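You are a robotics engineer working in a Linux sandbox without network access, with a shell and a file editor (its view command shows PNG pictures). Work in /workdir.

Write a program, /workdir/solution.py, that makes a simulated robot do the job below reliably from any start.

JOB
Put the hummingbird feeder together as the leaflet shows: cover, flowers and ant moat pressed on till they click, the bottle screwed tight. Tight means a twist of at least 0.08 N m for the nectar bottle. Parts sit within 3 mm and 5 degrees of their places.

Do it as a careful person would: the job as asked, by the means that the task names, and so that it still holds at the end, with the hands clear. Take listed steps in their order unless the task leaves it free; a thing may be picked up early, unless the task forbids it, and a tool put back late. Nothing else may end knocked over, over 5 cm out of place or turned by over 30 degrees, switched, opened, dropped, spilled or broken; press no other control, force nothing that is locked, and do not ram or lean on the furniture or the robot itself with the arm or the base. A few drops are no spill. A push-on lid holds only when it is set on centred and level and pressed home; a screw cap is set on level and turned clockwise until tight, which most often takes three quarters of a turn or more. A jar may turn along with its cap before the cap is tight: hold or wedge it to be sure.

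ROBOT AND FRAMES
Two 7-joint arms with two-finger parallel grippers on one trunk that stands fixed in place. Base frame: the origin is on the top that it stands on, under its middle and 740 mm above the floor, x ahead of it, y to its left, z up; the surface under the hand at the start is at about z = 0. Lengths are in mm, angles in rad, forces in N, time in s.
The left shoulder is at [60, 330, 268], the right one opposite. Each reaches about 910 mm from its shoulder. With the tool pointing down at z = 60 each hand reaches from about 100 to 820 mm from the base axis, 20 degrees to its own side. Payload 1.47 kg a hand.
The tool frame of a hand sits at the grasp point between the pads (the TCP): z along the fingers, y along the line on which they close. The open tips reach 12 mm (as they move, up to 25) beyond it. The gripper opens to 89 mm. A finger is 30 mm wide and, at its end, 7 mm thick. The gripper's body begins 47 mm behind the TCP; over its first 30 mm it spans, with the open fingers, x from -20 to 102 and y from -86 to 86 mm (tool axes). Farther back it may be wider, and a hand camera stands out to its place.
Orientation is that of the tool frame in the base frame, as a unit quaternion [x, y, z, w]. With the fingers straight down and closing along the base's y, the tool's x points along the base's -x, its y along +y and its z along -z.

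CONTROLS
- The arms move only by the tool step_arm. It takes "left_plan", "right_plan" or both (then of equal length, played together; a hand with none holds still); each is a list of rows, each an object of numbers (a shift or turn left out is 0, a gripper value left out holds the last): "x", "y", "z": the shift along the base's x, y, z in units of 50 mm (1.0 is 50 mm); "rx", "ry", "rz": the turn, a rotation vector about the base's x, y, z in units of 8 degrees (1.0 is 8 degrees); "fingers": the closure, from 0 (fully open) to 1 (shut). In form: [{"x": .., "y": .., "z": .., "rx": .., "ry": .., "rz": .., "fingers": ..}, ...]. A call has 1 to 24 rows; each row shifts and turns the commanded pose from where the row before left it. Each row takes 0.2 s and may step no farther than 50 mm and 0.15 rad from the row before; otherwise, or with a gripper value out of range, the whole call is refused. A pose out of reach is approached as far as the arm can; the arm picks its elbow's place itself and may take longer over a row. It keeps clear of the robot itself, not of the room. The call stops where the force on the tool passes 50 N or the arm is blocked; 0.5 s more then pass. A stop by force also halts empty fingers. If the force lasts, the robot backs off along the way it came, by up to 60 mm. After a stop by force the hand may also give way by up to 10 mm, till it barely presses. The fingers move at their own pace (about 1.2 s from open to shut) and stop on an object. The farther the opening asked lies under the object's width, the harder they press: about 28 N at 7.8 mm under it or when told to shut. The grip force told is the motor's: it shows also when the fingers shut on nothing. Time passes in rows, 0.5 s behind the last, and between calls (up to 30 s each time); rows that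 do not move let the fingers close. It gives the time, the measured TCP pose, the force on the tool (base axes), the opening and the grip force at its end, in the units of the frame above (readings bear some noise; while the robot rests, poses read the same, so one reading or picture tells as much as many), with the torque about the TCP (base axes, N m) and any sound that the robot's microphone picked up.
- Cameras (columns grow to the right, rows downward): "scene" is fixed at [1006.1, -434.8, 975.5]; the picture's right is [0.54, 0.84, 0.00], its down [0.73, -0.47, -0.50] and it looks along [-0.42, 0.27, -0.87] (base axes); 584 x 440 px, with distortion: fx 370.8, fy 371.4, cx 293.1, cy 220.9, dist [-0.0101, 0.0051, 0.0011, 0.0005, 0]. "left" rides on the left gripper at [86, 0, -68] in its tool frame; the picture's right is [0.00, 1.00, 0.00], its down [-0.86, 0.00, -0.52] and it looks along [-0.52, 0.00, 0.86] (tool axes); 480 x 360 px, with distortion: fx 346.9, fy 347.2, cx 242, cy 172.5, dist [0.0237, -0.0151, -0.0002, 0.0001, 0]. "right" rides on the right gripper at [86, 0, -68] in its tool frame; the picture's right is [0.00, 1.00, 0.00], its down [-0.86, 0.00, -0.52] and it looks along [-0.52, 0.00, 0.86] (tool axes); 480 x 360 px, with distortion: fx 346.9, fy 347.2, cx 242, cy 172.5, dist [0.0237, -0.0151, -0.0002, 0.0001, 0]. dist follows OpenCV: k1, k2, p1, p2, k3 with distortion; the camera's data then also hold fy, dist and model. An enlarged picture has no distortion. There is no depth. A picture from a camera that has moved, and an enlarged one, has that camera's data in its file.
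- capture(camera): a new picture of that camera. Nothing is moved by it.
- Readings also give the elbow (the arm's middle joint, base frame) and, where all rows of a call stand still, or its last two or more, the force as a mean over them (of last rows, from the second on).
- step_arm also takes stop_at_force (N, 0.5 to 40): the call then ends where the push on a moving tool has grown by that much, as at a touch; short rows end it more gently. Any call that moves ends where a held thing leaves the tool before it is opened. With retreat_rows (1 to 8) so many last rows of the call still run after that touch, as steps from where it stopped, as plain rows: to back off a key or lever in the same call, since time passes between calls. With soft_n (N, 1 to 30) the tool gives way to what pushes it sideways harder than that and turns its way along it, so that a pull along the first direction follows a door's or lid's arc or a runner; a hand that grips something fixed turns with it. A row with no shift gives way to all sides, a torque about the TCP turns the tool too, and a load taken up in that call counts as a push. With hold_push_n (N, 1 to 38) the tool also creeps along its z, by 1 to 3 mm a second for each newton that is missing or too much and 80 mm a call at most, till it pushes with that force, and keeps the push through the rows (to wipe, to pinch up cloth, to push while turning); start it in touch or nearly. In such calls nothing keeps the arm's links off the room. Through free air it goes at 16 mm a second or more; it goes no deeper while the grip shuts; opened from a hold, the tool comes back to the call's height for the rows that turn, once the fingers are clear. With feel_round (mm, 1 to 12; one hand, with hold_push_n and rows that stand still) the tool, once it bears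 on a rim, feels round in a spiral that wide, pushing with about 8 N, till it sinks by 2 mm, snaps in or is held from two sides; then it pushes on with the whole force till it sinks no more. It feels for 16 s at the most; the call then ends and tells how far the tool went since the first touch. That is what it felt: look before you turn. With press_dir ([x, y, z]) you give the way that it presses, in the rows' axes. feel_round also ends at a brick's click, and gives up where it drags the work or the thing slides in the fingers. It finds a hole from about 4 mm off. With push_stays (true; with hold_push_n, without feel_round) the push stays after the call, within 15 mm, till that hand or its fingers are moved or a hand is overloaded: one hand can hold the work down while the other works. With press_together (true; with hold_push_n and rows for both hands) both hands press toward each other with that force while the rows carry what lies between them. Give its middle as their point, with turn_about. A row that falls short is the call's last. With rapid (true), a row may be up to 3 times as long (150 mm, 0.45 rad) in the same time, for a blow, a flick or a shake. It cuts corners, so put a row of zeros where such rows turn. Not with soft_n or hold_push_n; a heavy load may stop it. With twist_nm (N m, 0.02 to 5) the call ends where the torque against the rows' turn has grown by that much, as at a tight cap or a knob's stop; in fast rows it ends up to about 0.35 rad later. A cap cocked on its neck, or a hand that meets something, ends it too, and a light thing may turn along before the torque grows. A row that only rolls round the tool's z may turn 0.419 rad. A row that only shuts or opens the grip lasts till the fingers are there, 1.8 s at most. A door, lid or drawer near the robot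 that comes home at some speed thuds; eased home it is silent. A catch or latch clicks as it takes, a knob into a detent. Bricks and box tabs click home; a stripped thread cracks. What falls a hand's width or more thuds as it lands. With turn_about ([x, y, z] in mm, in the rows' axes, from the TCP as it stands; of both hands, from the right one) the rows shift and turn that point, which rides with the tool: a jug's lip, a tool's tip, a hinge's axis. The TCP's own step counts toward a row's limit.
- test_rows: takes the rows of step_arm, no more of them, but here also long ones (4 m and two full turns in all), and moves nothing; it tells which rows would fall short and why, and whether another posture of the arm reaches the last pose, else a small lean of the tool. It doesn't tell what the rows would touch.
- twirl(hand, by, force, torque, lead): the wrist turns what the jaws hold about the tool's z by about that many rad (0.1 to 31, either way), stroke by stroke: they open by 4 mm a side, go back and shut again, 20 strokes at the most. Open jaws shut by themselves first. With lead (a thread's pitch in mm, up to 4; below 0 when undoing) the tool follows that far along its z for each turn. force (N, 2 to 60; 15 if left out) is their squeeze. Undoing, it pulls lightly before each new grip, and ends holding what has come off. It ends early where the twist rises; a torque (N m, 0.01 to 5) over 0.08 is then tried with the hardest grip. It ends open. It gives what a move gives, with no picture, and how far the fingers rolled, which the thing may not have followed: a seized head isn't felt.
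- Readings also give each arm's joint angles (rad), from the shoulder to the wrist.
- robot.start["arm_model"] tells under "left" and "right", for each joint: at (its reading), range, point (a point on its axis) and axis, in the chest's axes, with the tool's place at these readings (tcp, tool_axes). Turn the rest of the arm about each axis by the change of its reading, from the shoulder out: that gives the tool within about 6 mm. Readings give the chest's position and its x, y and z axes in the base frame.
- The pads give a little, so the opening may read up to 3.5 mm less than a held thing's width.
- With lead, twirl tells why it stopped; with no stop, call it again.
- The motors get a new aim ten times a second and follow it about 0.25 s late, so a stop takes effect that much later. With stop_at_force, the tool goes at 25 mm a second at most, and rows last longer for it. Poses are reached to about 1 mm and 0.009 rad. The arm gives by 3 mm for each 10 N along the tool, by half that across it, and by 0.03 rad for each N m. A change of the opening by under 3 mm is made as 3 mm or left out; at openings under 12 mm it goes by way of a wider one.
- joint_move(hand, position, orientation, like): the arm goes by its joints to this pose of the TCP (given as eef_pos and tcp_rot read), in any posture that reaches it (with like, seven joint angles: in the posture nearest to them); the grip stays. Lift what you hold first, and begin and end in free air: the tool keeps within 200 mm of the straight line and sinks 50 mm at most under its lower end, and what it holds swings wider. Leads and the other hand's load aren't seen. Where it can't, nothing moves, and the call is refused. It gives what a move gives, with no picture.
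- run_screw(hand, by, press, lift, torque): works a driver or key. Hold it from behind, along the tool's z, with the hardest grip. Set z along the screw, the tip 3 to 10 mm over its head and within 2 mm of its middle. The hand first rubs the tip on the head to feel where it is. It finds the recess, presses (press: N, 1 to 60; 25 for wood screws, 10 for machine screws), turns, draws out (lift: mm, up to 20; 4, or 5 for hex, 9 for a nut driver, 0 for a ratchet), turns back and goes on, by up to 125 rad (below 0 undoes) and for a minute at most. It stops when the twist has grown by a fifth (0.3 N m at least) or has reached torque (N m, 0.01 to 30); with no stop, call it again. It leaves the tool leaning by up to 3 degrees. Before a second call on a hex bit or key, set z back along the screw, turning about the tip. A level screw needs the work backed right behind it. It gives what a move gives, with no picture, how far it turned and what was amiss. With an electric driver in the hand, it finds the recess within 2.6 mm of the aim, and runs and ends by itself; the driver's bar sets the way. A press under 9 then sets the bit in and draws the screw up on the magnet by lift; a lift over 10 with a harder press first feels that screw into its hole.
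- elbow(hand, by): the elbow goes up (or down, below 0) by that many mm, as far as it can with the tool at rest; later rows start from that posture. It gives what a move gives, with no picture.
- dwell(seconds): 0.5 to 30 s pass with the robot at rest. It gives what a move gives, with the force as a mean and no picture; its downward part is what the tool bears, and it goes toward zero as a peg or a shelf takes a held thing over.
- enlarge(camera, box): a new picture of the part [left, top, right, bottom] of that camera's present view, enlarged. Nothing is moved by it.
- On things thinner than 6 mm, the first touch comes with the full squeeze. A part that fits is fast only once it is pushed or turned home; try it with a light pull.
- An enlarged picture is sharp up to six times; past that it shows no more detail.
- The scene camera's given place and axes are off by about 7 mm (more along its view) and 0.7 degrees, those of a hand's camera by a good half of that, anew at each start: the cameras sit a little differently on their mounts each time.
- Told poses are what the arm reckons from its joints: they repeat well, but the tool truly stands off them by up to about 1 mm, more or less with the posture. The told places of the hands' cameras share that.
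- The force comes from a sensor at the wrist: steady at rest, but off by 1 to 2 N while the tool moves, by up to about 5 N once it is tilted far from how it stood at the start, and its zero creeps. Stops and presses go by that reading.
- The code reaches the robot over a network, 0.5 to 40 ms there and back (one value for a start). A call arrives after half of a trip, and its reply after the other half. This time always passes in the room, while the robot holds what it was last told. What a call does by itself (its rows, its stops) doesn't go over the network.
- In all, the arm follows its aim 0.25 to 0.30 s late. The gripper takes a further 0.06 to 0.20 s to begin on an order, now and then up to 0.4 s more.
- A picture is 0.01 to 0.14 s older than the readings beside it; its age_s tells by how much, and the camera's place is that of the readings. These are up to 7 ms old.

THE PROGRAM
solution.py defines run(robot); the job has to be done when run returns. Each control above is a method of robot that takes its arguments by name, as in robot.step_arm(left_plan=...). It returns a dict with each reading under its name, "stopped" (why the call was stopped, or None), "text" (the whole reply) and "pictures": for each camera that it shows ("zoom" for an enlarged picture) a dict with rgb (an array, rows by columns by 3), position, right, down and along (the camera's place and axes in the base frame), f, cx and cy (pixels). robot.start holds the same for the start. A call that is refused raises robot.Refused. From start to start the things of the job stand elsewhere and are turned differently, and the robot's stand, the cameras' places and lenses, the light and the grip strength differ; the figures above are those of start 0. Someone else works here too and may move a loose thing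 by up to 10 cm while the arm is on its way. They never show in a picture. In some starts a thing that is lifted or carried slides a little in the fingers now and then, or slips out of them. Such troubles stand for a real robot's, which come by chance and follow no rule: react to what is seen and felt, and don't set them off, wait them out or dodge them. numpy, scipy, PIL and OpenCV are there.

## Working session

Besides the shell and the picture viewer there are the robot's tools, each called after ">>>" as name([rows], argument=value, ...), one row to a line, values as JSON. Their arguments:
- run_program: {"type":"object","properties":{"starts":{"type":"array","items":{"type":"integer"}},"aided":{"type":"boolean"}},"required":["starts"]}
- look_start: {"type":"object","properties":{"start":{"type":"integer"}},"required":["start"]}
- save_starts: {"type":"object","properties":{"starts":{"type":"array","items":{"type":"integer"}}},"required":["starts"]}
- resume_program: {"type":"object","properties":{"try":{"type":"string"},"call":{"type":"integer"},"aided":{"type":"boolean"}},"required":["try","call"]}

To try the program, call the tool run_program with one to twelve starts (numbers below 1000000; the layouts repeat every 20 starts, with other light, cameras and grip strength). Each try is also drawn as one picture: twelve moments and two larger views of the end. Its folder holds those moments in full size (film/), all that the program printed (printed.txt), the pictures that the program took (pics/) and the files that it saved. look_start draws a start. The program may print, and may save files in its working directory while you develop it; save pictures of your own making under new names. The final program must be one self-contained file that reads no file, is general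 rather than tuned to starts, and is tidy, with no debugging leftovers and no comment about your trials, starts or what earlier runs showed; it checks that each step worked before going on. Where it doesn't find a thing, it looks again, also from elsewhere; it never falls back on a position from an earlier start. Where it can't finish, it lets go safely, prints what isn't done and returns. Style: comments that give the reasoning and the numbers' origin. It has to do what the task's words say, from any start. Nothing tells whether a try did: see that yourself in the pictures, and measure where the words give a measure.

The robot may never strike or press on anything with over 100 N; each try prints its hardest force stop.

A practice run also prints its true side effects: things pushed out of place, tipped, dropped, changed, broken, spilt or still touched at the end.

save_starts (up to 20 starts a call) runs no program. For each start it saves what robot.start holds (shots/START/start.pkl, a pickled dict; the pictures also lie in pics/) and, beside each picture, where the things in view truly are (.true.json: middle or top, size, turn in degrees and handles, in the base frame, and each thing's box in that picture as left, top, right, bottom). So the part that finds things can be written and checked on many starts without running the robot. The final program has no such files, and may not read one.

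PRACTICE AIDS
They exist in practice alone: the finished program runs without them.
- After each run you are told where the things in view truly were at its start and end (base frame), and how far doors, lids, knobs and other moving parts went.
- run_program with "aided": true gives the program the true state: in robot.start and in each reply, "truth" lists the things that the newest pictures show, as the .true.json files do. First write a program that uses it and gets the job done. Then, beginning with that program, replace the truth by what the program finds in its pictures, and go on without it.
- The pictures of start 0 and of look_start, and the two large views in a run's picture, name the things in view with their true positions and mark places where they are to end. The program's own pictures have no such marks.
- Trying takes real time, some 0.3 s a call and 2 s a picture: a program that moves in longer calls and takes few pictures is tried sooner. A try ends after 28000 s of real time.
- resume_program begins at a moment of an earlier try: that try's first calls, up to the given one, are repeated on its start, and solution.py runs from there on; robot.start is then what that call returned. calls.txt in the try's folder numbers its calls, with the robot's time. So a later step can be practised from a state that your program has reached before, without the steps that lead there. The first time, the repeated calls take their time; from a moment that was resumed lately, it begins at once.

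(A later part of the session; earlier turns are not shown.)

View /workdir/runs/002_start11/pics/000_scene.png

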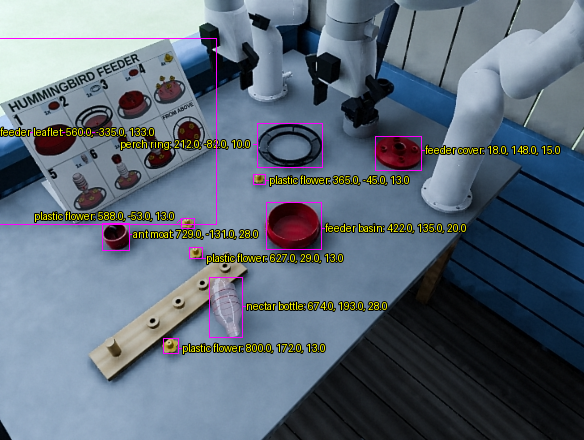

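```bash
cd /workdir; cat > solution.py <<'EOF'
import numpy as np, cv2
def run(robot):
    print(robot.start.keys())
    print([a for a in dir(robot) if not a.startswith('__')])
    import inspect
    for name, box in dict(a=[0,30,220,230], b=[0,70,110,160], c=[60,50,170,140], d=[110,40,220,130], e=[30,140,140,230], f=[110,100,220,190],
        basin=[255,195,335,255], ring=[245,115,335,175], cover=[365,130,435,180], moat=[90,215,140,255], bottle=[195,265,265,345], fl=[175,210,215,265], board=[80,240,260,390]).items():
        r = robot.enlarge(camera='scene', box=box)
        p = r['pictures']['zoom']
        print(name, p['rgb'].shape, {k: v for k, v in p.items() if k != 'rgb'}, r['time_s'] if 'time_s' in r else None)
    print(r.keys())
    print(r['text'])
    print(r.get('truth'))
EOF
```

```text
(no output)
```

>>> run_program(starts=[11], aided=true)

```text
start 11: the program ran to its end; ended at 1 s after 13 calls; force stops 0; side effects: none; picture: runs/003_start11/film.png
truly, at the start (base frame, mm): feeder basin middle [422.0, 135.0, 20.0], turned 154.0 degrees; perch ring middle [212.0, -82.0, 10.0], turned 97.0 degrees; feeder cover middle [18.0, 148.0, 15.0], turned -92.0 degrees; plastic flower middle [588.0, -53.0, 13.0], turned -175.0 degrees; plastic flower middle [627.0, 29.0, 13.0], turned -93.0 degrees; plastic flower middle [365.0, -45.0, 13.0], turned -21.0 degrees; plastic flower middle [800.0, 172.0, 13.0], turned -164.0 degrees; nectar bottle middle [674.0, 193.0, 28.0], turned 138.0 degrees; ant moat middle [729.0, -131.0, 28.0], turned -64.0 degrees; feeder leaflet middle [560.0, -335.0, 133.0], turned 178.0 degrees
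truly, at the end (base frame, mm): feeder basin middle [422.0, 135.0, 20.0], turned 154.0 degrees; perch ring middle [212.0, -82.0, 10.0], turned 97.0 degrees; feeder cover middle [18.0, 148.0, 15.0], turned -92.0 degrees; plastic flower middle [588.0, -53.0, 13.0], turned -175.0 degrees; plastic flower middle [627.0, 29.0, 13.0], turned -93.0 degrees; plastic flower middle [365.0, -45.0, 13.0], turned -21.0 degrees; plastic flower middle [800.0, 172.0, 13.0], turned -164.0 degrees; nectar bottle middle [674.0, 193.0, 28.0], turned 138.0 degrees; ant moat middle [729.0, -131.0, 28.0], turned -64.0 degrees; feeder leaflet middle [560.0, -335.0, 133.0], turned 178.0 degrees
y([-0.6961,  0.7179,  0.    ]), 'down': array([ 0.5447,  0.5282, -0.6514]), 'along': array([-0.4677, -0.4534, -0.7587]), 'f': 5028.6, 'cx': 2267.1, 'cy': 66.4, 'age_s': 0.093} None
bottle (443, 584, 3) {'position': array([920.1, 608. , 832. ]), 'right': array([-0.6961,  0.7179,  0.    ]), 'down': array([ 0.5447,  0.5282, -0.6514]), 'along': array([-0.4677, -0.4534, -0.7587]), 'f': 2516.8, 'cx': 641.7, 'cy': -243.7, 'age_s': 0.066} None
fl (443, 584, 3) {'position': array([920.1, 608. , 832. ]), 'right': array([-0.6961,  0.7179,  0.    ]), 'down': array([ 0.5447,  0.5282, -0.6514]), 'along': array([-0.4677, -0.4534, -0.7587]), 'f': 3656.4, 'cx': 1082.1, 'cy': 88.1, 'age_s': 0.106} None
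board (443, 584, 3) {'position': array([920.1, 608. , 832. ]), 'right': array([-0.6961,  0.7179,  0.    ]), 'down': array([ 0.5447,  0.5282, -0.6514]), 'along': array([-0.4677, -0.4534, -0.7587]), 'f': 1340.1, 'cx': 655.9, 'cy': -56.1, 'age_s': 0.079} None
dict_keys(['stopped', 'text', '2.95 times; it has an f, cx and cy of its own', 'truth', 'pictures'])
2.95 times; it has an f, cx and cy of its own
[{'name': 'feeder basin', 'centre': [422.0, 135.0, 20.0], 'size': [132.0, 132.0, 40.0], 'yaw': 154.0, 'tilt': 0, 'foot_top_z': [0.0, 40.0]}, {'name': 'perch ring', 'centre': [212.0, -82.0, 10.0], 'size': [183.0, 183.0, 19.0], 'yaw': 97.0, 'tilt': 0, 'foot_top_z': [0.0, 19.0]}, {'name': 'feeder cover', 'centre': [18.0, 148.0, 15.0], 'size': [129.0, 129.0, 30.0], 'yaw': -92.0, 'tilt': 0, 'foot_top_z': [0.0, 30.0]}, {'name': 'plastic flower', 'centre': [588.0, -53.0, 13.0], 'size': [29.0, 28.0, 25.0], 'yaw': -175.0, 'tilt': 0, 'foot_top_z': [0.0, 25.0]}, {'name': 'plastic flower', 'centre': [627.0, 29.0, 13.0], 'size': [29.0, 28.0, 25.0], 'yaw': -93.0, 'tilt': 0, 'foot_top_z': [0.0, 25.0]}, {'name': 'plastic flower', 'centre': [365.0, -45.0, 13.0], 'size': [29.0, 28.0, 25.0], 'yaw': -21.0, 'tilt': 0, 'foot_top_z': [0.0, 25.0]}, {'name': 'plastic flower', 'centre': [800.0, 172.0, 13.0], 'size': [29.0, 28.0, 25.0], 'yaw': -164.0, 'tilt': 0, 'foot_top_z': [0.0, 25.0]}, {'name': 'nectar bottle', 'centre': [674.0, 193.0, 28.0], 'size': [54.0, 54.0, 120.0], 'yaw': 138.0, 'tilt': 85, 'foot_top_z': [-11.0, 66.0]}, {'name': 'ant moat', 'centre': [729.0, -131.0, 28.0], 'size': [56.0, 56.0, 55.0], 'yaw': -64.0, 'tilt': 0, 'foot_top_z': [0.0, 55.0]}, {'name': 'feeder leaflet', 'centre': [560.0, -335.0, 133.0], 'size': [420.0, 193.0, 265.0], 'yaw': 178.0, 'tilt': 0, 'foot_top_z': [0.0, 265.0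]}]
```

```bash
cd /workdir; ls -R runs/003_start11 | head -80; head -c 1500 runs/003_start11/printed.txt; cat runs/003_start11/calls.txt
```

```text
runs/003_start11:
calls.txt
film
film.png
pics
printed.txt
solution.py

runs/003_start11/film:
00_0s.png
01_0s.png
02_0s.png
03_0s.png
04_0s.png
05_0s.png
06_1s.png
07_1s.png
08_1s.png
09_1s.png
10_1s.png
11_1s.png

runs/003_start11/pics:
000_left.json
000_left.png
000_right.json
000_right.png
000_scene.json
000_scene.png
001_zoom.json
001_zoom.png
002_zoom.json
002_zoom.png
003_zoom.json
003_zoom.png
004_zoom.json
004_zoom.png
005_zoom.json
005_zoom.png
006_zoom.json
006_zoom.png
007_zoom.json
007_zoom.png
008_zoom.json
008_zoom.png
009_zoom.json
009_zoom.png
010_zoom.json
010_zoom.png
011_zoom.json
011_zoom.png
012_zoom.json
012_zoom.png
013_zoom.json
013_zoom.png
dict_keys(['stopped', 'text', 'time_s', 'left_eef_pos', 'left_tcp_rot', 'left_force', 'left_wrist_torque', 'left_gripper_width', 'left_grip_force', 'left_joint angles', 'left_elbow', 'right_eef_pos', 'right_tcp_rot', 'right_force', 'right_wrist_torque', 'right_gripper_width', 'right_grip_force', 'right_joint angles', 'right_elbow', 'chest position', 'chest axes', 'truth', 'pictures', 'arm_model'])
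['Refused', '_answer', '_n', 'start']
a (443, 584, 3) {'position': array([920.1, 608. , 832. ]), 'right': array([-0.6961,  0.7179,  0.    ]), 'down': array([ 0.5447,  0.5282, -0.6514]), 'along': array([-0.4677, -0.4534, -0.7587]), 'f': 1000.4, 'cx': 650.3, 'cy': 422.7, 'age_s': 0.057} None
b (443, 584, 3) {'position': array([920.1, 608. , 832. ]), 'right': array([-0.6961,  0.7179,  0.    ]), 'down': array([ 0.5447,  0.5282, -0.6514]), 'along': array([-0.4677, -0.4534, -0.7587]), 'f': 2217.4, 'cx': 1441.6, 'cy': 740.6, 'age_s': 0.087} None
c (443, 584, 3) {'position': array([920.1, 608. , 832. ]), 'right': array([-0.6961,  0.7179,  0.    ]), 'down': array([ 0.5447,  0.5282, -0.6514]), 'along': array([-0.4677, -0.4534, -0.7587]), 'f': 2219.4, 'cx': 1165.4, 'cy': 838.4, 'age_s': 0.06} None
d (443, 584, 3) {'position': array([920.1, 608. , 832. ]), 'right': array([-0.6961,  0.7179,  0.    ]), 'down': array([ 0.5447,  0.5282, -0.6514]), 'along': array([-0.4677, -0.4534, -0.7587]), 'f': 2219.4, 'cx': 919.9, 'cy': 886.7, 'age_s': 0.1} None
e (443, 584, 3) {'position': array([920.1, 608. , 1 0.1 s enlarge
2 0.1 s enlarge
3 0.1 s enlarge
4 0.2 s enlarge
5 0.2 s enlarge
6 0.2 s enlarge
7 0.3 s enlarge
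8 0.3 s enlarge
9 0.4 s enlarge
10 0.4 s enlarge
11 0.5 s enlarge
12 0.5 s enlarge
13 0.5 s enlarge
```

View /workdir/runs/003_start11/pics/001_zoom.png

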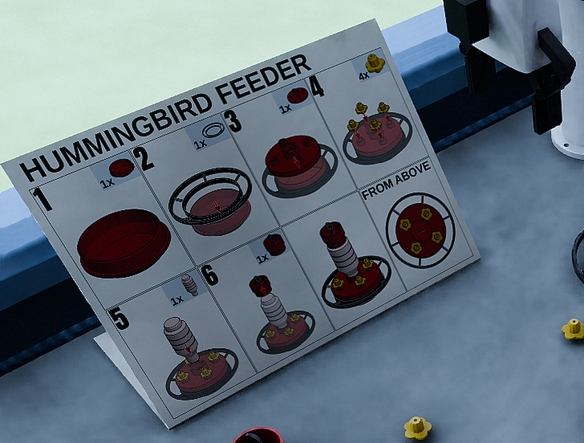

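```bash
cd /workdir; cat > mont.py <<'EOF'
import sys, cv2, numpy as np
def mont(files, out, cols=3, w=None, label=True):
    ims=[cv2.imread(f) if isinstance(f,str) else f for f in files]
    if w: ims=[cv2.resize(i,(w,int(i.shape[0]*w/i.shape[1])),interpolation=cv2.INTER_AREA if w<i.shape[1] else cv2.INTER_CUBIC) for i in ims]
    H=max(i.shape[0] for i in ims); W=max(i.shape[1] for i in ims)
    rows=(len(ims)+cols-1)//cols
    o=np.zeros((rows*H,cols*W,3),np.uint8)
    for k,i in enumerate(ims):
        y,x=(k//cols)*H,(k%cols)*W
        o[y:y+i.shape[0],x:x+i.shape[1]]=i
        if label and isinstance(files[k],str):
            cv2.putText(o,files[k].split('/')[-1][:-4],(x+3,y+14),0,0.45,(0,255,255),1)
    cv2.imwrite(out,o)
if __name__=='__main__':
    mont(sys.argv[4:],sys.argv[1],int(sys.argv[2]),int(sys.argv[3]) or None)
EOF
P=runs/003_start11/pics; python3 mont.py v/a.png 3 0 $P/00[2-7]_zoom.png; python3 mont.py v/b.png 3 0 $P/00[89]_zoom.png $P/01?_zoom.png
```

```text
(no output)
```

View /workdir/v/a.png

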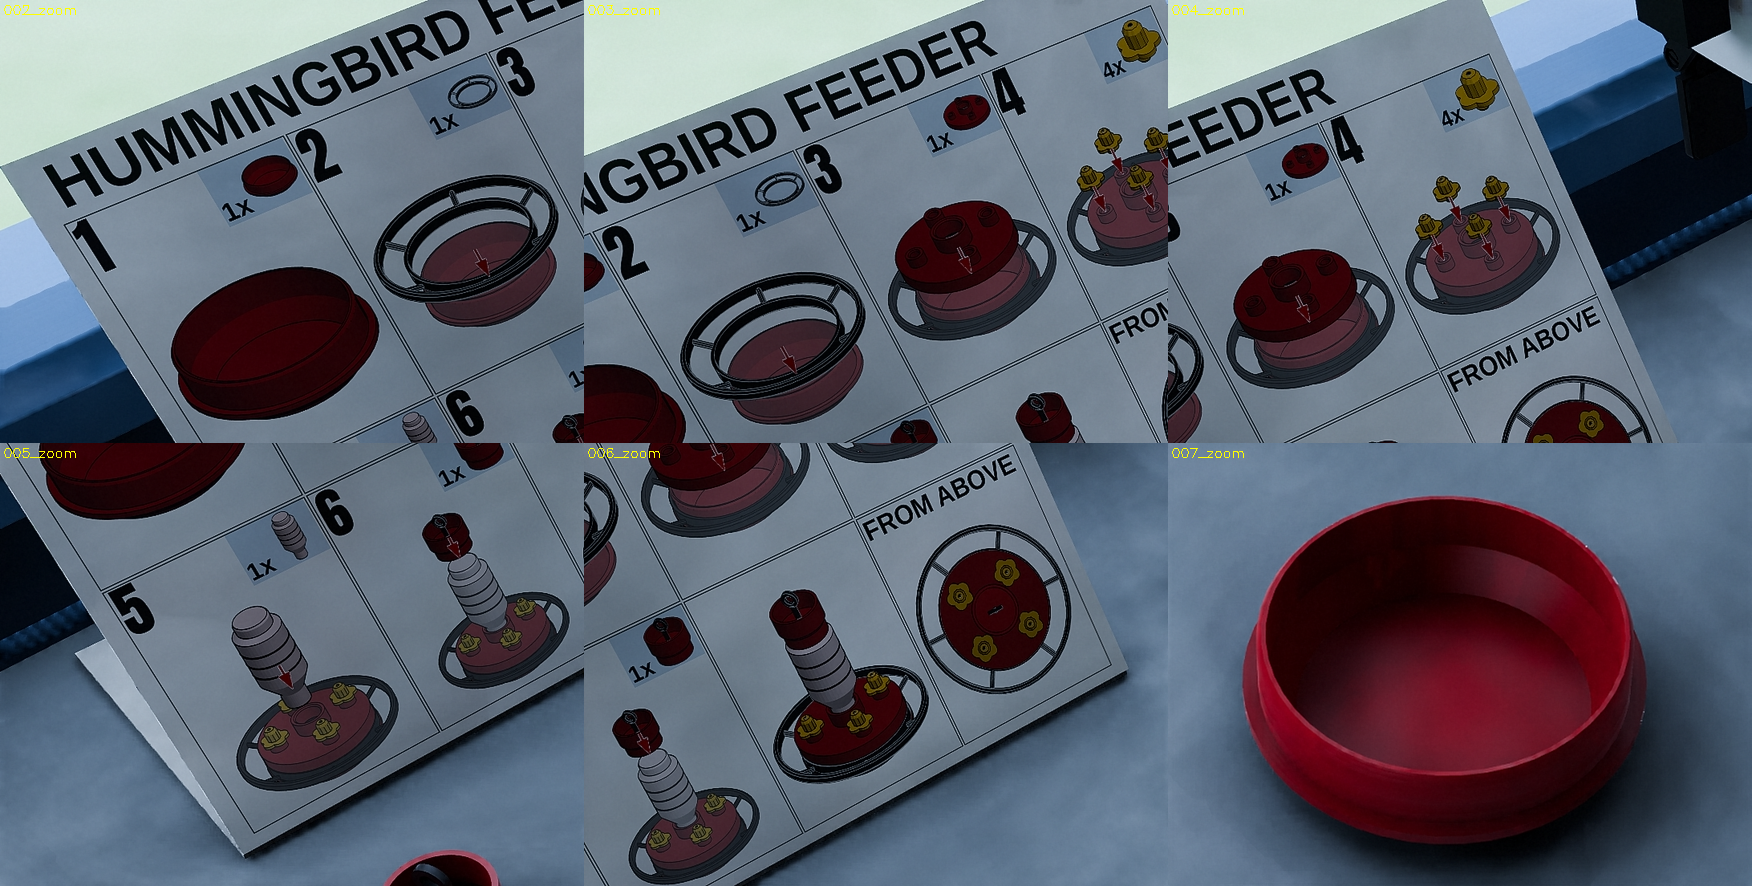

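View /workdir/v/b.png

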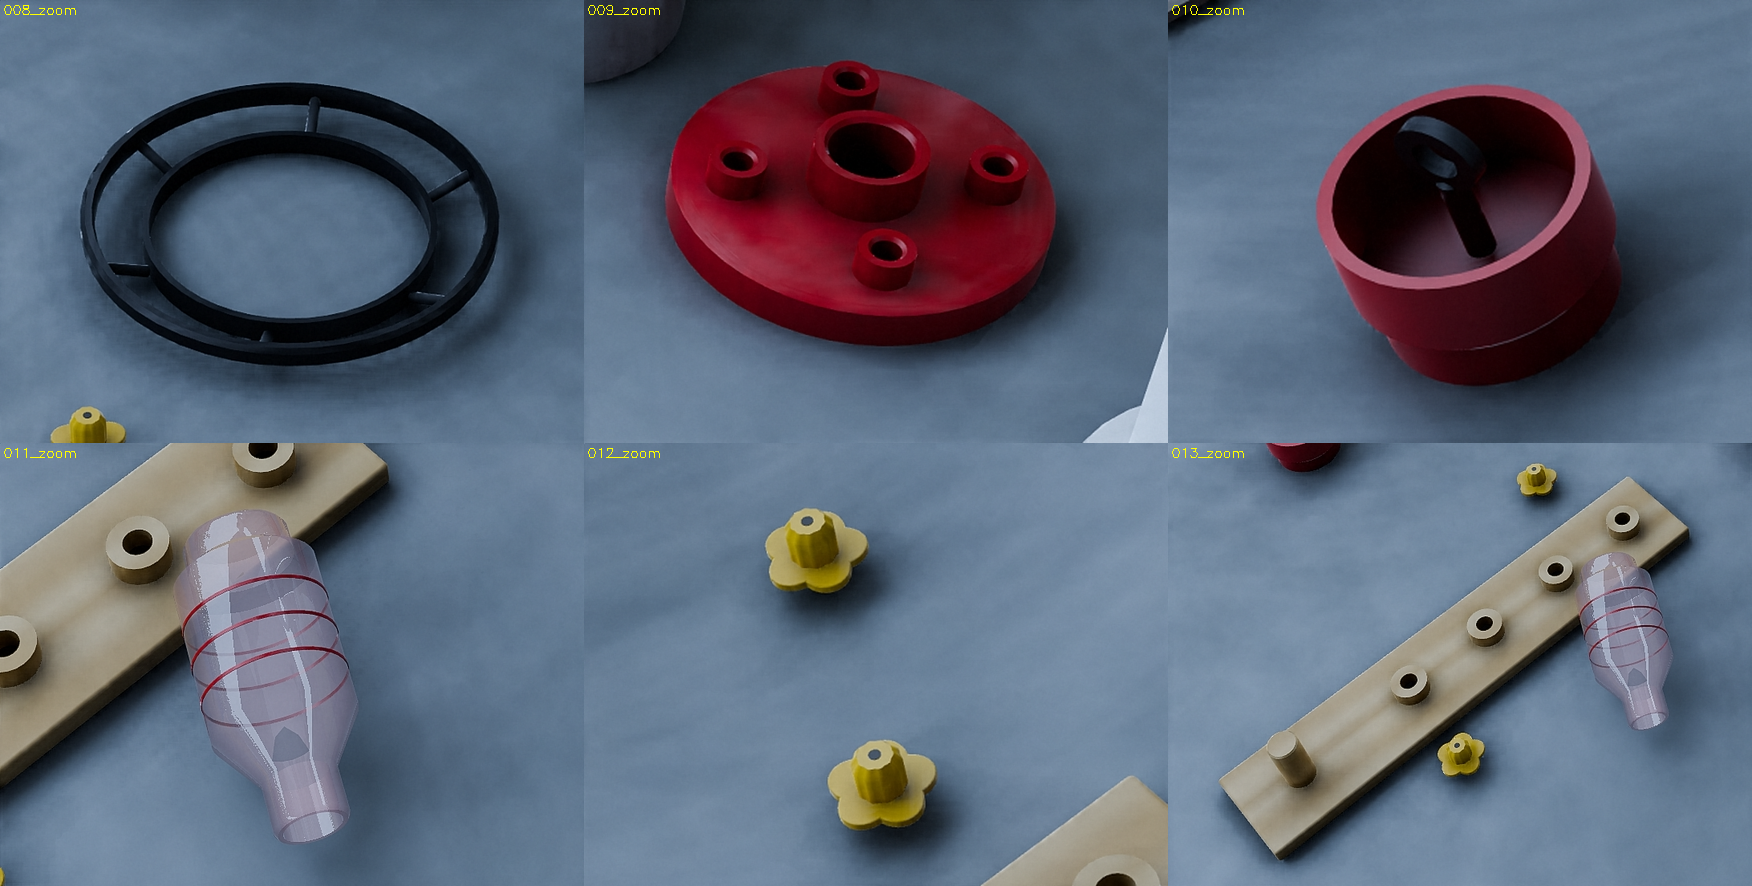

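```bash
cd /workdir
python3 - <<'EOF'
import pickle, numpy as np
from scipy.spatial.transform import Rotation as Rot
np.set_printoptions(precision=3,suppress=True,linewidth=150)
for st in (0,5):
  s=pickle.load(open(f'shots/{st}/start.pkl','rb'))
  for h in ('left','right'):
    m=s['arm_model'][h]
    P=np.array(m['point']);A=np.array(m['axis']);A/=np.linalg.norm(A,axis=1)[:,None];q=np.array(m['at'])
    R=np.eye(3);t=np.zeros(3)
    print(h)
    for i in range(7):
        p=R@P[i]+t;a=R@A[i]
        print(p,a)
        r=Rot.from_rotvec(-q[i]*a).as_matrix()
        R=r@R;t=r@(t-p)+p
    print(R@m['tcp']+t, R@np.array(m['tool_axes']).T)
for st in range(20):
  s=pickle.load(open(f'shots/{st}/start.pkl','rb'))
  print(st,s['left_joint angles'],s['right_joint angles'],s['left_tcp_rot'], [ (p['rgb'].shape[1],p['f']) for p in s['pictures'].values()])
EOF
```

```text
left
[ 60. 330.   0.] [ 0.  0. -1.]
[ 60. 330.   0.] [0. 1. 0.]
[ 60.016 329.944 293.064] [-0. -0. -1.]
[112.531 330.041 293.002] [0. 1. 0.]
[ 35.05  329.974 635.47 ] [ 0. -0. -1.]
[ 35.05  329.974 635.47 ] [ 0.  1. -0.]
[-40.966 329.984 732.467] [ 0. -0. -1.]
[-40.971 330.002 882.267] [[-1. -0. -0.]
 [ 0. -1.  0.]
 [-0.  0.  1.]]
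right
[  60. -330.    0.] [0. 0. 1.]
[  60. -330.    0.] [0. 1. 0.]
[  59.957 -329.958  293.008] [0. 0. 1.]
[ 112.381 -329.963  293.058] [-0.  1. -0.]
[  34.905 -329.971  635.63 ] [-0.  0.  1.]
[  34.905 -329.971  635.63 ] [-0.  1. -0.]
[ -41.08  -329.956  732.533] [-0.  0.  1.]
[ -41.144 -329.979  882.333] [[-1.  0. -0.]
 [-0. -1.  0.]
 [-0.  0.  1.]]
left
[ 60. 330.   0.] [ 0.  0. -1.]
[ 60. 330.   0.] [0. 1. 0.]
[ 59.988 330.014 293.003] [-0.  0. -1.]
[112.57  329.998 292.998] [0. 1. 0.]
[ 35.105 329.992 635.445] [ 0. -0. -1.]
[ 35.105 329.992 635.445] [0. 1. 0.]
[-40.957 330.055 732.36 ] [ 0.  0. -1.]
[-40.991 330.06  882.16 ] [[-1. -0. -0.]
 [ 0. -1. -0.]
 [-0. -0.  1.]]
right
[  60. -330.    0.] [0. 0. 1.]
[  60. -330.    0.] [0. 1. 0.]
[  60.006 -330.046  293.01 ] [ 0. -0.  1.]
[ 112.56  -330.005  293.077] [ 0.  1. -0.]
[  35.114 -329.97   635.584] [0. 0. 1.]
[  35.114 -329.97   635.584] [ 0.  1. -0.]
[ -40.779 -329.947  732.66 ] [0. 0. 1.]
[ -40.677 -329.926  882.46 ] [[-1. -0.  0.]
 [ 0. -1.  0.]
 [ 0.  0.  1.]]
0 [0.665, -0.122, 0.061, 1.944, 0.007, 1.319, -2.417] [-0.73, 0.749, 1.096, 1.403, -0.665, 1.384, -2.768] [0.0, 1.0, 0.0, 0.0] [(584, 370.8), (480, 346.9), (480, 346.9)]
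1 [1.047, -0.342, -0.37, 2.133, -0.126, 1.333, -2.416] [1.536, -0.815, -0.934, 2.086, -0.627, 1.611, -2.379] [0.0, 1.0, 0.0, 0.0] [(584, 413.7), (480, 346.9), (480, 346.9)]
2 [-0.557, -0.33, 0.134, 2.286, 0.047, 1.182, 2.693] [0.744, 0.344, 0.091, 1.431, -0.033, 1.367, -2.307] [0.001, 1.0, 0.0, 0.0] [(584, 522.8), (480, 346.9), (480, 346.9)]
3 [0.428, -0.051, 0.12, 1.955, 0.005, 1.239, -2.597] [1.368, -0.815, -0.86, 2.079, -0.586, 1.651, -2.501] [0.0, 1.0, 0.0, 0.0] [(584, 580.5), (480, 346.9), (480, 346.9)]
4 [-1.503, -0.265, -0.038, 1.984, -0.01, 1.421, 1.599] [0.78, 0.077, 0.079, 1.672, -0.005, 1.393, -2.281] [0.002, 1.0, 0.001, 0.0] [(584, 532.8), (480, 346.9), (480, 346.9)]
5 [-0.834, -0.394, 0.209, 2.059, 0.08, 1.47, 2.492] [0.756, 0.052, 0.086, 1.824, -0.003, 1.265, -2.299] [0.001, 1.0, 0.0, 0.0] [(584, 448.9), (480, 346.9), (480, 346.9)]
6 [-1.499, -0.267, -0.044, 2.065, -0.012, 1.344, 1.602] [0.529, 0.164, 0.187, 1.646, -0.031, 1.333, -2.421] [0.0, 1.0, 0.0, 0.0] [(584, 580.5), (480, 346.9), (480, 346.9)]
7 [-0.531, -0.318, 0.079, 2.117, 0.024, 1.342, 2.681] [0.552, 0.19, 0.183, 1.508, -0.035, 1.447, -2.405] [-0.001, 1.0, 0.0, 0.0] [(584, 405.1), (480, 346.9), (480, 346.9)]
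8 [1.302, -0.628, -0.787, 2.244, -0.438, 1.389, -2.438] [1.101, -0.44, -0.435, 2.18, -0.183, 1.37, -2.402] [0.0, 1.0, 0.0, 0.0] [(584, 437.1), (480, 346.9), (480, 346.9)]
9 [-1.518, -0.265, -0.028, 2.025, -0.007, 1.384, 1.599] [0.714, 0.297, 0.082, 1.566, -0.024, 1.283, -2.34] [0.0, 1.0, 0.0, 0.0] [(584, 545.4), (480, 346.9), (480, 346.9)]
10 [-0.796, -0.286, 0.387, 2.096, 0.112, 1.312, 2.69] [0.799, 0.093, 0.07, 1.642, -0.005, 1.408, -2.272] [0.0, 1.0, -0.001, -0.001] [(584, 580.5), (480, 346.9), (480, 346.9)]
11 [1.079, -0.588, -0.436, 2.211, -0.236, 1.477, -2.409] [0.853, -0.29, -0.194, 2.129, -0.059, 1.299, -2.457] [-0.001, 1.0, -0.001, 0.0] [(584, 454.3), (480, 346.9), (480, 346.9)]
12 [0.475, 0.155, 0.241, 1.632, -0.038, 1.358, -2.423] [-1.279, -0.297, 0.803, 1.937, 0.215, 1.415, 2.609] [0.001, 1.0, 0.0, 0.0] [(584, 580.5), (480, 346.9), (480, 346.9)]
13 [-0.628, -0.424, 0.122, 2.089, 0.051, 1.477, 2.62] [0.717, 0.297, 0.075, 1.606, -0.023, 1.239, -2.346] [0.0, 1.0, 0.0, -0.001] [(584, 469.7), (480, 346.9), (480, 346.9)]
14 [-0.794, -0.548, 0.255, 2.164, 0.133, 1.511, 2.555] [0.744, 0.056, 0.099, 1.84, -0.007, 1.248, -2.297] [0.001, 1.0, 0.0, 0.0] [(584, 397.3), (480, 346.9), (480, 346.9)]
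15 [0.904, -0.557, -0.307, 2.162, -0.161, 1.515, -2.492] [0.789, -0.25, -0.119, 2.061, -0.03, 1.33, -2.461] [0.001, 1.0, 0.0, 0.0] [(584, 580.5), (480, 346.9), (480, 346.9)]
16 [1.122, -0.691, -0.456, 2.201, -0.286, 1.578, -2.382] [-0.583, 0.609, 0.813, 1.422, -0.445, 1.299, -2.883] [0.0, 1.0, 0.0, 0.001] [(584, 487.0), (480, 346.9), (480, 346.9)]
17 [-1.501, -0.267, -0.044, 2.058, -0.012, 1.353, 1.6] [0.517, 0.175, 0.202, 1.71, -0.04, 1.26, -2.414] [0.0, 1.0, 0.0, 0.0] [(584, 530.9), (480, 346.9), (480, 346.9)]
18 [0.85, -0.161, -0.347, 2.053, -0.056, 1.241, -2.611] [1.26, -0.646, -0.92, 2.316, -0.522, 1.293, -2.536] [-0.003, 1.0, -0.001, 0.0] [(584, 385.3), (480, 346.9), (480, 346.9)]
19 [-1.497, -0.267, -0.045, 2.084, -0.012, 1.325, 1.602] [0.353, 0.403, 0.365, 1.426, -0.145, 1.34, -2.417] [0.001, 1.0, 0.0, 0.0] [(584, 580.5), (480, 346.9), (480, 346.9)]
```

```bash
cd /workdir; mkdir -p exp; cat > exp/base.py <<'EOF'
import time, pickle
import numpy as np, cv2
from scipy.spatial.transform import Rotation as Rot
np.set_printoptions(precision=3, suppress=True, linewidth=170)
SH = {'left': np.array([60., 330, 268]), 'right': np.array([60., -330, 268])}
SG = {'left': np.array([-1., 1, -1, 1, -1, 1, -1]), 'right': np.ones(7)}
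OFF = np.array([[0,0,0],[0,0,0],[0,0,293],[52.5,0,0],[-77.5,0,342.5],[0,0,0],[-76,0,97.]])
LO = np.array([-3.05,-2.02,-3.05,-0.05,-3.05,-1.65,-3.05]); HI = np.array([3.05,2.05,3.05,3.15,3.05,3.10,3.05])
def rz(a): c,s=np.cos(a),np.sin(a); return np.array([[c,-s,0],[s,c,0],[0,0,1.]])
def ry(a): c,s=np.cos(a),np.sin(a); return np.array([[c,0,s],[0,1.,0],[-s,0,c]])
def rx(a): c,s=np.cos(a),np.sin(a); return np.array([[1.,0,0],[0,c,-s],[0,s,c]])
def fk(h,q):
    R=np.eye(3);p=SH[h].copy();P=[];A=[]
    for i in range(7):
        p=p+R@OFF[i];P.append(p);A.append(R[:,1] if i%2 else R[:,2]*SG[h][i])
        R=R@(ry if i%2 else rz)(q[i]*SG[h][i])
    return p+R[:,2]*149.8,R@np.diag([-1.,-1,1]),np.array(P),np.array(A)
def ik(h,p,R,q0,rest=None):
    q=np.array(q0,float)
    for it in range(200):
        t,Rt,P,A=fk(h,q)
        e=np.r_[(p-t)/300,Rot.from_matrix(R@Rt.T).as_rotvec()]
        J=np.vstack([np.cross(A,t-P).T/300,A.T])
        Ji=J.T@np.linalg.inv(J@J.T+1e-4*np.eye(6))
        d=Ji@e
        if rest is not None and it<100: d=d+0.2*(np.eye(7)-Ji@J)@((rest-q)*np.array([0,0,1,0,1,0,0]))
        q=np.clip(q+d*min(1,0.3/max(abs(d).max(),1e-9)),LO,HI)
        if abs(d).max()<1e-5: break
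    return q,np.linalg.norm(e)
DOWN=np.diag([-1.,1,-1])
class Bot:
    def __init__(s,robot):
        s.r=robot; s.st=dict(robot.start); s.shots=[]
    def up(s,r):
        s.st.update(r); return r
    def p(s,h): return np.array(s.st[h+'_eef_pos'])
    def R(s,h): return Rot.from_quat(s.st[h+'_tcp_rot']).as_matrix()
    def q(s,h): return np.array(s.st[h+'_joint angles'])
    def show(s,h,tag=''):
        t=s.st
        print(f"{tag} t={t['time_s']} p={s.p(h)} F={t[h+'_force']} T={t[h+'_wrist_torque']} w={t[h+'_gripper_width']} g={t[h+'_grip_force']} stop={t['stopped']}", '|'.join(l for l in t['text'].split('\n') if not l.startswith(('left_','right_','chest','time_s'))))
    def go(s,h,p,R=None,fingers=None,step=40,rstep=0.13,n=None,**kw):
        p0,R0=s.p(h),s.R(h)
        d=np.array(p,float)-p0; w=np.zeros(3) if R is None else Rot.from_matrix(R@R0.T).as_rotvec()
        n=n or max(1,int(np.ceil(max(np.linalg.norm(d)/step,np.linalg.norm(w)/rstep))))
        row=dict(zip(('x','y','z','rx','ry','rz'),map(float,np.r_[d/n/50,np.degrees(w)/n/8])))
        if fingers is not None: row['fingers']=fingers
        while n>0:
            r=s.up(s.r.step_arm(**{h+'_plan':[row]*min(n,24)},**kw)); n-=24
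            if r['stopped']: break
        return r
    def grip(s,h,w):
        return s.up(s.r.step_arm(**{h+'_plan':[{'fingers':float(np.clip(1-w/89,0,1))}]}))
    def jm(s,h,q):
        p,R,_,_=fk(h,q)
        return s.up(s.r.joint_move(hand=h,position=p.tolist(),orientation=Rot.from_matrix(R).as_quat().tolist(),like=list(map(float,q))))
    def jgo(s,h,p,R):
        best=None
        for q7 in (-2,0,2):
            q0=s.q(h).copy(); q0[6]=q7
            q,e=ik(h,np.array(p,float),R,q0,np.zeros(7))
            c=e*1000+abs(q-s.q(h)).sum()
            if best is None or c<best[0]: best=(c,q,e)
        if best[2]>1e-3: print('IK fail',best)
        return s.jm(h,best[1])
    def shot(s,h,box=None,tag=''):
        r=s.r.capture(camera=h) if box is None else s.r.enlarge(camera=h,box=[float(b) for b in box])
        pic=r['pictures']['zoom' if box is not None else h]
        if 'truth' in r: s.st['truth']=r['truth']
        s.shots.append(dict(tag=tag,hand=h,pic=pic,box=box,truth=r.get('truth'),**({} if h=='scene' else dict(p=s.p(h),R=s.R(h),q=s.q(h),w=s.st[h+'_gripper_width']))))
        return pic
    def save(s): pickle.dump(s.shots,open('shots.pkl','wb'))
    def find(s,name):
        return [t for t in s.st['truth'] if name in t['name']]
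def cam_pose(target,dist,az,el):
    """tool pose whose camera looks at target from azimuth az, elevation el"""
    al=-np.array([np.cos(az)*np.cos(el),np.sin(az)*np.cos(el),np.sin(el)])
    right=np.array([np.sin(az),-np.cos(az),0.]); down=np.cross(al,right)
    C=np.array([[0,1,0],[-.856,0,-.517],[-.517,0,.856]]).T
    R=Rot.from_matrix(np.c_[right,down,al]@C.T).as_matrix()
    return np.array(target)-al*dist-R@np.array([86.,0,-68]),R
EOF
cat > exp/e1.py <<'EOF'
def run(robot):
    b=Bot(robot); h='right'
    t0=time.time()
    r=b.go(h,b.p(h)+[0,-50,0]); print(r.keys(), r['pictures'].keys() if 'pictures' in r else None, time.time()-t0); b.show(h); print(b.q(h), fk(h,b.q(h))[0])
    for rest in (0.8,-0.8,0):
        q,e=ik(h,np.array([350,-200,250.]),DOWN,b.q(h),np.array([0,0,rest,0,0,0,0]))
        t0=time.time(); r=b.jm(h,q); print('asked',q,e,'\n got',b.q(h),time.time()-t0); b.show(h)
        for k in range(2):
            b.go(h,b.p(h)+[0,0,-60*(1-2*k)]); print(' step',b.q(h),b.p(h))
    print(robot.test_rows(right_plan=[{'x':10.0},{'x':2.0}])['text'])
    for w in (70,54,40,20,10,0,89):
        b.grip(h,w); b.show(h,w); b.shot(h,tag=f'w{w}')
    things={'ring':((351,-200,10),260),'cover':((232,-439,20),200),'flower':((308,-60,13),165),'basin':((180,6,20),220)}
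    for name,(c,d) in things.items():
        for az,el in ((np.pi,1.5),(np.pi,1.03),(np.pi*1.5,0.8),(np.pi*2,1.03)):
            if name=='basin' and az==np.pi: az=np.pi*1.3
            p,R=cam_pose(c,d,az,el)
            try:
                b.jgo(h,p,R)
            except robot.Refused as e:
                print('refused',name,az,el,e); continue
            b.show(h,name)
            b.shot(h,tag=name)
            if name=='flower': b.shot(h,[182,128,302,218],tag=name)
            if name=='cover': b.shot(h,[102,68,382,278],tag=name)
        b.go(h,b.p(h)+[0,0,100])
    b.shot('scene')
    b.save()
EOF
cat exp/base.py exp/e1.py > solution.py
```

```text
(no output)
```

>>> run_program(starts=[15], aided=true)

```text
start 15: the program ran to its end; ended at 75 s after 70 calls; force stops 0; side effects: none; picture: runs/004_start15/film.png
truly, at the start (base frame, mm): feeder basin middle [180.0, 6.0, 20.0], turned 19.0 degrees; perch ring middle [351.0, -200.0, 10.0], turned -92.0 degrees; feeder cover middle [232.0, -439.0, 15.0], turned -117.0 degrees; plastic flower middle [178.0, 372.0, 13.0], turned 47.0 degrees; plastic flower middle [148.0, 431.0, 11.0], turned -150.0 degrees; plastic flower middle [308.0, -60.0, 13.0], turned -76.0 degrees; plastic flower middle [421.0, 0.0, 13.0], turned 63.0 degrees; nectar bottle middle [321.0, 352.0, 27.0], turned 92.0 degrees; ant moat middle [479.0, 187.0, 28.0], turned -159.0 degrees; feeder leaflet middle [567.0, -138.0, 133.0], turned -91.0 degrees; drying board middle [240.0, 298.0, 28.0], turned -90.0 degrees
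truly, at the end (base frame, mm): feeder basin middle [180.0, 6.0, 20.0], turned 19.0 degrees; perch ring middle [351.0, -200.0, 10.0], turned -92.0 degrees; feeder cover middle [232.0, -439.0, 15.0], turned -117.0 degrees; plastic flower middle [178.0, 372.0, 13.0], turned 47.0 degrees; plastic flower middle [148.0, 431.0, 11.0], turned -150.0 degrees; plastic flower middle [308.0, -60.0, 13.0], turned -76.0 degrees; plastic flower middle [421.0, 0.0, 13.0], turned 63.0 degrees; nectar bottle middle [321.0, 352.0, 27.0], turned 92.0 degrees; ant moat middle [479.0, 187.0, 28.0], turned -159.0 degrees; drying board middle [240.0, 298.0, 28.0], turned -90.0 degrees; feeder leaflet middle [567.0, -138.0, 133.0], turned -91.0 degrees
0.0 stop=None right joints allow a turn about the tool's z of: [6.283, -1.571]
40 t=16.1 p=[ 350.  -200.2  249.8] F=[0.0, 0.1, 0.1] T=[-0.01, 0.01, 0.0] w=40.0 g=0.0 stop=None right joints allow a turn about the tool's z of: [6.283, -1.571]
20 t=17.3 p=[ 350.  -200.2  249.7] F=[0.0, 0.0, 0.1] T=[0.01, -0.01, 0.0] w=20.0 g=0.1 stop=None right joints allow a turn about the tool's z of: [6.283, -1.571]
10 t=18.3 p=[ 350.  -200.2  249.7] F=[-0.1, 0.1, 0.0] T=[-0.01, -0.01, -0.01] w=10.0 g=0.1 stop=None right joints allow a turn about the tool's z of: [6.283, -1.571]
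0 t=19.6 p=[ 350.  -200.2  249.7] F=[0.0, 0.0, 0.0] T=[0.0, 0.0, -0.01] w=0.0 g=22.7 stop=None right joints allow a turn about the tool's z of: [6.283, -1.571]
89 t=21.8 p=[ 349.9 -200.2  250.3] F=[0.1, 0.1, 0.1] T=[-0.01, 0.01, 0.0] w=88.8 g=0.1 stop=None right joints allow a turn about the tool's z of: [6.283, -1.571]
ring t=23.5 p=[ 378.1 -199.7  169.5] F=[0.1, 0.2, -0.4] T=[-0.03, 0.02, 0.01] w=88.8 g=0.2 stop=None 
ring t=25.2 p=[ 303.  -199.6  164.6] F=[0.1, 0.1, 0.0] T=[0.0, 0.02, 0.0] w=88.8 g=0.0 stop=None 
ring t=30.7 p=[ 351.1 -281.8  149.7] F=[0.0, 0.0, 0.0] T=[-0.01, -0.01, 0.0] w=88.8 g=0.0 stop=None 
ring t=32.8 p=[ 399.6 -199.6  165. ] F=[0.2, 0.2, 0.2] T=[-0.03, 0.02, 0.0] w=88.8 g=0.0 stop=None 
cover t=37.7 p=[ 263.  -439.4  120.2] F=[0.5, 0.1, -0.3] T=[-0.01, 0.08, 0.01] w=88.8 g=0.1 stop=None 
cover t=39.4 p=[ 214.6 -438.7  123. ] F=[0.0, 0.1, 0.0] T=[-0.02, 0.01, 0.01] w=88.8 g=0.1 stop=None 
cover t=42.4 p=[ 232.3 -479.5  116.8] F=[0.0, 0.1, 0.1] T=[-0.03, 0.0, 0.0] w=88.8 g=0.1 stop=None 
cover t=44.5 p=[ 249.  -438.9  123.5] F=[-0.3, 0.4, -0.1] T=[-0.05, -0.04, 0.0] w=88.8 g=0.1 stop=None 
flower t=49.2 p=[342.  -59.   77.9] F=[0.5, 0.0, -0.3] T=[0.0, 0.08, 0.0] w=88.8 g=0.1 stop=None 
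flower t=50.7 p=[308.2 -60.1  86.2] F=[-0.1, 0.0, -0.1] T=[0.0, -0.01, -0.01] w=88.8 g=0.0 stop=None 
flower t=56.4 p=[307.9 -75.5  84.7] F=[0.1, 0.0, 0.1] T=[-0.01, 0.01, 0.01] w=88.8 g=0.1 stop=None 
flower t=58.6 p=[307.1 -60.   86.1] F=[-0.1, 0.0, 0.0] T=[0.01, -0.02, 0.0] w=88.8 g=0.0 stop=None 
basin t=65.0 p=[197.3  30.3 139.4] F=[-0.1, 0.1, -0.1] T=[-0.02, -0.01, 0.01] w=88.8 g=0.1 stop=None 
basin t=66.5 p=[163.4 -17.  140.2] F=[-0.1, 0.0, -0.1] T=[-0.01, -0.01, 0.0] w=88.8 g=0.1 stop=None 
basin t=68.4 p=[179.5 -48.3 130.2] F=[0.1, -0.1, 0.0] T=[0.01, 0.02, 0.0] w=88.8 g=0.1 stop=None 
basin t=74.0 p=[207.4   6.  140.4] F=[0.2, -0.1, 0.1] T=[0.02, 0.02, 0.0] w=88.8 g=0.1 stop=None
```

```bash
cd /workdir; D=$(ls -d runs/* | tail -1); ls $D; cut -c1-260 $D/printed.txt
```

```text
calls.txt
film
film.png
pics
printed.txt
shots.pkl
solution.py
dict_keys(['stopped', 'text', 'time_s', 'left_eef_pos', 'left_tcp_rot', 'left_force', 'left_wrist_torque', 'left_gripper_width', 'left_grip_force', 'left_joint angles', 'left_elbow', 'right_eef_pos', 'right_tcp_rot', 'right_force', 'right_wrist_torque', 'right
 t=1.0 p=[ 381.9 -133.3  310.5] F=[0.1, -0.1, 0.0] T=[0.01, 0.02, 0.0] w=88.8 g=0.1 stop=None right joints allow a turn about the tool's z of: [6.283, -0.524]
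[ 0.747 -0.351 -0.168  2.15  -0.058  1.339 -2.539] [ 381.906 -133.399  310.505]
asked [-0.246 -0.647  0.547  2.462  0.335  1.269 -3.038] 9.27222608676601e-06 
 got [-0.208 -0.635  0.522  2.466  0.314  1.258 -3.014] 6.875997543334961
 t=2.9 p=[ 349.7 -199.7  249.4] F=[0.0, 0.0, 0.1] T=[0.01, 0.01, 0.0] w=88.8 g=0.0 stop=None 
 step [-0.072 -0.541  0.461  2.606  0.265  1.045 -2.944] [ 349.8 -199.9  190. ]
 step [-0.058 -0.599  0.403  2.473  0.234  1.234 -2.937] [ 349.4 -199.7  249.6]
asked [ 1.089 -0.647 -0.547  2.462 -0.335  1.269 -2.402] 9.272227704108648e-06 
 got [ 1.07  -0.641 -0.532  2.463 -0.323  1.264 -2.416] 7.014461278915405
 t=7.0 p=[ 350.2 -199.8  250.1] F=[0.0, 0.1, 0.1] T=[-0.01, 0.0, 0.01] w=88.8 g=0.1 stop=None 
 step [ 1.058 -0.583 -0.59   2.597 -0.354  1.072 -2.421] [ 350.2 -200.2  190.2]
 step [ 1.056 -0.641 -0.524  2.468 -0.319  1.258 -2.423] [ 349.8 -200.1  249.9]
asked [ 0.422 -0.541 -0.     2.475 -0.     1.207 -2.72 ] 1.5927494040323778e-09 
 got [ 0.44  -0.543 -0.016  2.477 -0.007  1.208 -2.716] 5.188242197036743
 t=10.5 p=[ 349.8 -200.1  249.9] F=[0.0, 0.0, 0.3] T=[0.0, 0.01, 0.0] w=88.8 g=0.1 stop=None 
 step [ 0.447 -0.485 -0.026  2.611 -0.012  1.014 -2.714] [ 350.1 -200.3  190. ]
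 step [ 0.454 -0.545 -0.028  2.48  -0.014  1.204 -2.71 ] [ 349.9 -200.3  249.8]
right hand would fall short: row 1, 2 (row 1: the arm is stretched; short by 119.0 mm and 0.0 rad; no clear posture reaches the last pose from here)
70 t=13.7 p=[ 350.  -200.2  249.8] F=[0.0, 0.0, 0.1] T=[0.0, 0.0, -0.01] w=69.9 g=0.0 stop=None right joints allow a turn about the tool's z of: [6.283, -1.571]
54 t=14.9 p=[ 350.  -200.2  249.8] F=[0.0, 0.1, 0.0] T=[-0.02, 0.0, 0.0] w=54.0 g=0.0 stop=None right joints allow a turn about the tool's z of: [6.283, -1.571]
40 t=16.1 p=[ 350.  -200.2  249.8] F=[0.0, 0.1, 0.1] T=[-0.01, 0.01, 0.0] w=40.0 g=0.0 stop=None right joints allow a turn about the tool's z of: [6.283, -1.571]
20 t=17.3 p=[ 350.  -200.2  249.7] F=[0.0, 0.0, 0.1] T=[0.01, -0.01, 0.0] w=20.0 g=0.1 stop=None right joints allow a turn about the tool's z of: [6.283, -1.571]
10 t=18.3 p=[ 350.  -200.2  249.7] F=[-0.1, 0.1, 0.0] T=[-0.01, -0.01, -0.01] w=10.0 g=0.1 stop=None right joints allow a turn about the tool's z of: [6.283, -1.571]
0 t=19.6 p=[ 350.  -200.2  249.7] F=[0.0, 0.0, 0.0] T=[0.0, 0.0, -0.01] w=0.0 g=22.7 stop=None right joints allow a turn about the tool's z of: [6.283, -1.571]
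89 t=21.8 p=[ 349.9 -200.2  250.3] F=[0.1, 0.1, 0.1] T=[-0.01, 0.01, 0.0] w=88.8 g=0.1 stop=None right joints allow a turn about the tool's z of: [6.283, -1.571]
ring t=23.5 p=[ 378.1 -199.7  169.5] F=[0.1, 0.2, -0.4] T=[-0.03, 0.02, 0.01] w=88.8 g=0.2 stop=None 
ring t=25.2 p=[ 303.  -199.6  164.6] F=[0.1, 0.1, 0.0] T=[0.0, 0.02, 0.0] w=88.8 g=0.0 stop=None 
ring t=30.7 p=[ 351.1 -281.8  149.7] F=[0.0, 0.0, 0.0] T=[-0.01, -0.01, 0.0] w=88.8 g=0.0 stop=None 
ring t=32.8 p=[ 399.6 -199.6  165. ] F=[0.2, 0.2, 0.2] T=[-0.03, 0.02, 0.0] w=88.8 g=0.0 stop=None 
cover t=37.7 p=[ 263.  -439.4  120.2] F=[0.5, 0.1, -0.3] T=[-0.01, 0.08, 0.01] w=88.8 g=0.1 stop=None 
cover t=39.4 p=[ 214.6 -438.7  123. ] F=[0.0, 0.1, 0.0] T=[-0.02, 0.01, 0.01] w=88.8 g=0.1 stop=None 
cover t=42.4 p=[ 232.3 -479.5  116.8] F=[0.0, 0.1, 0.1] T=[-0.03, 0.0, 0.0] w=88.8 g=0.1 stop=None 
cover t=44.5 p=[ 249.  -438.9  123.5] F=[-0.3, 0.4, -0.1] T=[-0.05, -0.04, 0.0] w=88.8 g=0.1 stop=None 
flower t=49.2 p=[342.  -59.   77.9] F=[0.5, 0.0, -0.3] T=[0.0, 0.08, 0.0] w=88.8 g=0.1 stop=None 
flower t=50.7 p=[308.2 -60.1  86.2] F=[-0.1, 0.0, -0.1] T=[0.0, -0.01, -0.01] w=88.8 g=0.0 stop=None 
flower t=56.4 p=[307.9 -75.5  84.7] F=[0.1, 0.0, 0.1] T=[-0.01, 0.01, 0.01] w=88.8 g=0.1 stop=None 
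flower t=58.6 p=[307.1 -60.   86.1] F=[-0.1, 0.0, 0.0] T=[0.01, -0.02, 0.0] w=88.8 g=0.0 stop=None 
basin t=65.0 p=[197.3  30.3 139.4] F=[-0.1, 0.1, -0.1] T=[-0.02, -0.01, 0.01] w=88.8 g=0.1 stop=None 
basin t=66.5 p=[163.4 -17.  140.2] F=[-0.1, 0.0, -0.1] T=[-0.01, -0.01, 0.0] w=88.8 g=0.1 stop=None 
basin t=68.4 p=[179.5 -48.3 130.2] F=[0.1, -0.1, 0.0] T=[0.01, 0.02, 0.0] w=88.8 g=0.1 stop=None 
basin t=74.0 p=[207.4   6.  140.4] F=[0.2, -0.1, 0.1] T=[0.02, 0.02, 0.0] w=88.8 g=0.1 stop=None 
```

```bash
cd /workdir; D=runs/004_start15; head -1 $D/printed.txt | cut -c400-; ls $D/pics | grep png | tr '\n' ' '; ls -la --time-style=full-iso $D/pics | awk '{print $7,$9}' | head -8; python3 - <<'EOF'
import pickle, cv2
from mont import mont
S=pickle.load(open('runs/004_start15/shots.pkl','rb'))
im=lambda s:s['pic']['rgb'][:,:,::-1]
mont([im(s) for s in S if s['tag'].startswith('w')][:6]+[im(s) for s in S if s['tag']=='ring'][:2],'v/a.png',4)
mont([im(s) for s in S if s['tag'] in('cover','flower') and s['box']]+[im(s) for s in S if s['tag']=='basin'],'v/b.png',4)
print([s['pic']['f'] for s in S if s['box']])
EOF
```

```text
n', 'chest axes', 'truth', 'pictures']) dict_keys([]) 3.4734411239624023
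000_left.png 000_right.png 000_scene.png 015_right.png 017_right.png 019_right.png 021_right.png 024_right.png 026_right.png 028_right.png 031_right.png 033_right.png 036_right.png 038_right.png 042_right.png 043_zoom.png 045_right.png 046_zoom.png 048_right.png 049_zoom.png 052_right.png 053_zoom.png 056_right.png 057_zoom.png 060_right.png 061_zoom.png 064_right.png 065_zoom.png 067_right.png 068_zoom.png 072_right.png 074_right.png 076_right.png 079_right.png 081_scene.png  
09:25:13.897278163 .
09:25:27.743665391 ..
00:00:00.000000000 000_left.json
00:00:00.000000000 000_left.png
00:00:00.000000000 000_right.json
00:00:00.000000000 000_right.png
00:00:00.000000000 000_scene.json
[593.8, 593.8, 593.8, 593.8, 1382.7, 1382.7, 1382.7, 1382.7]
```

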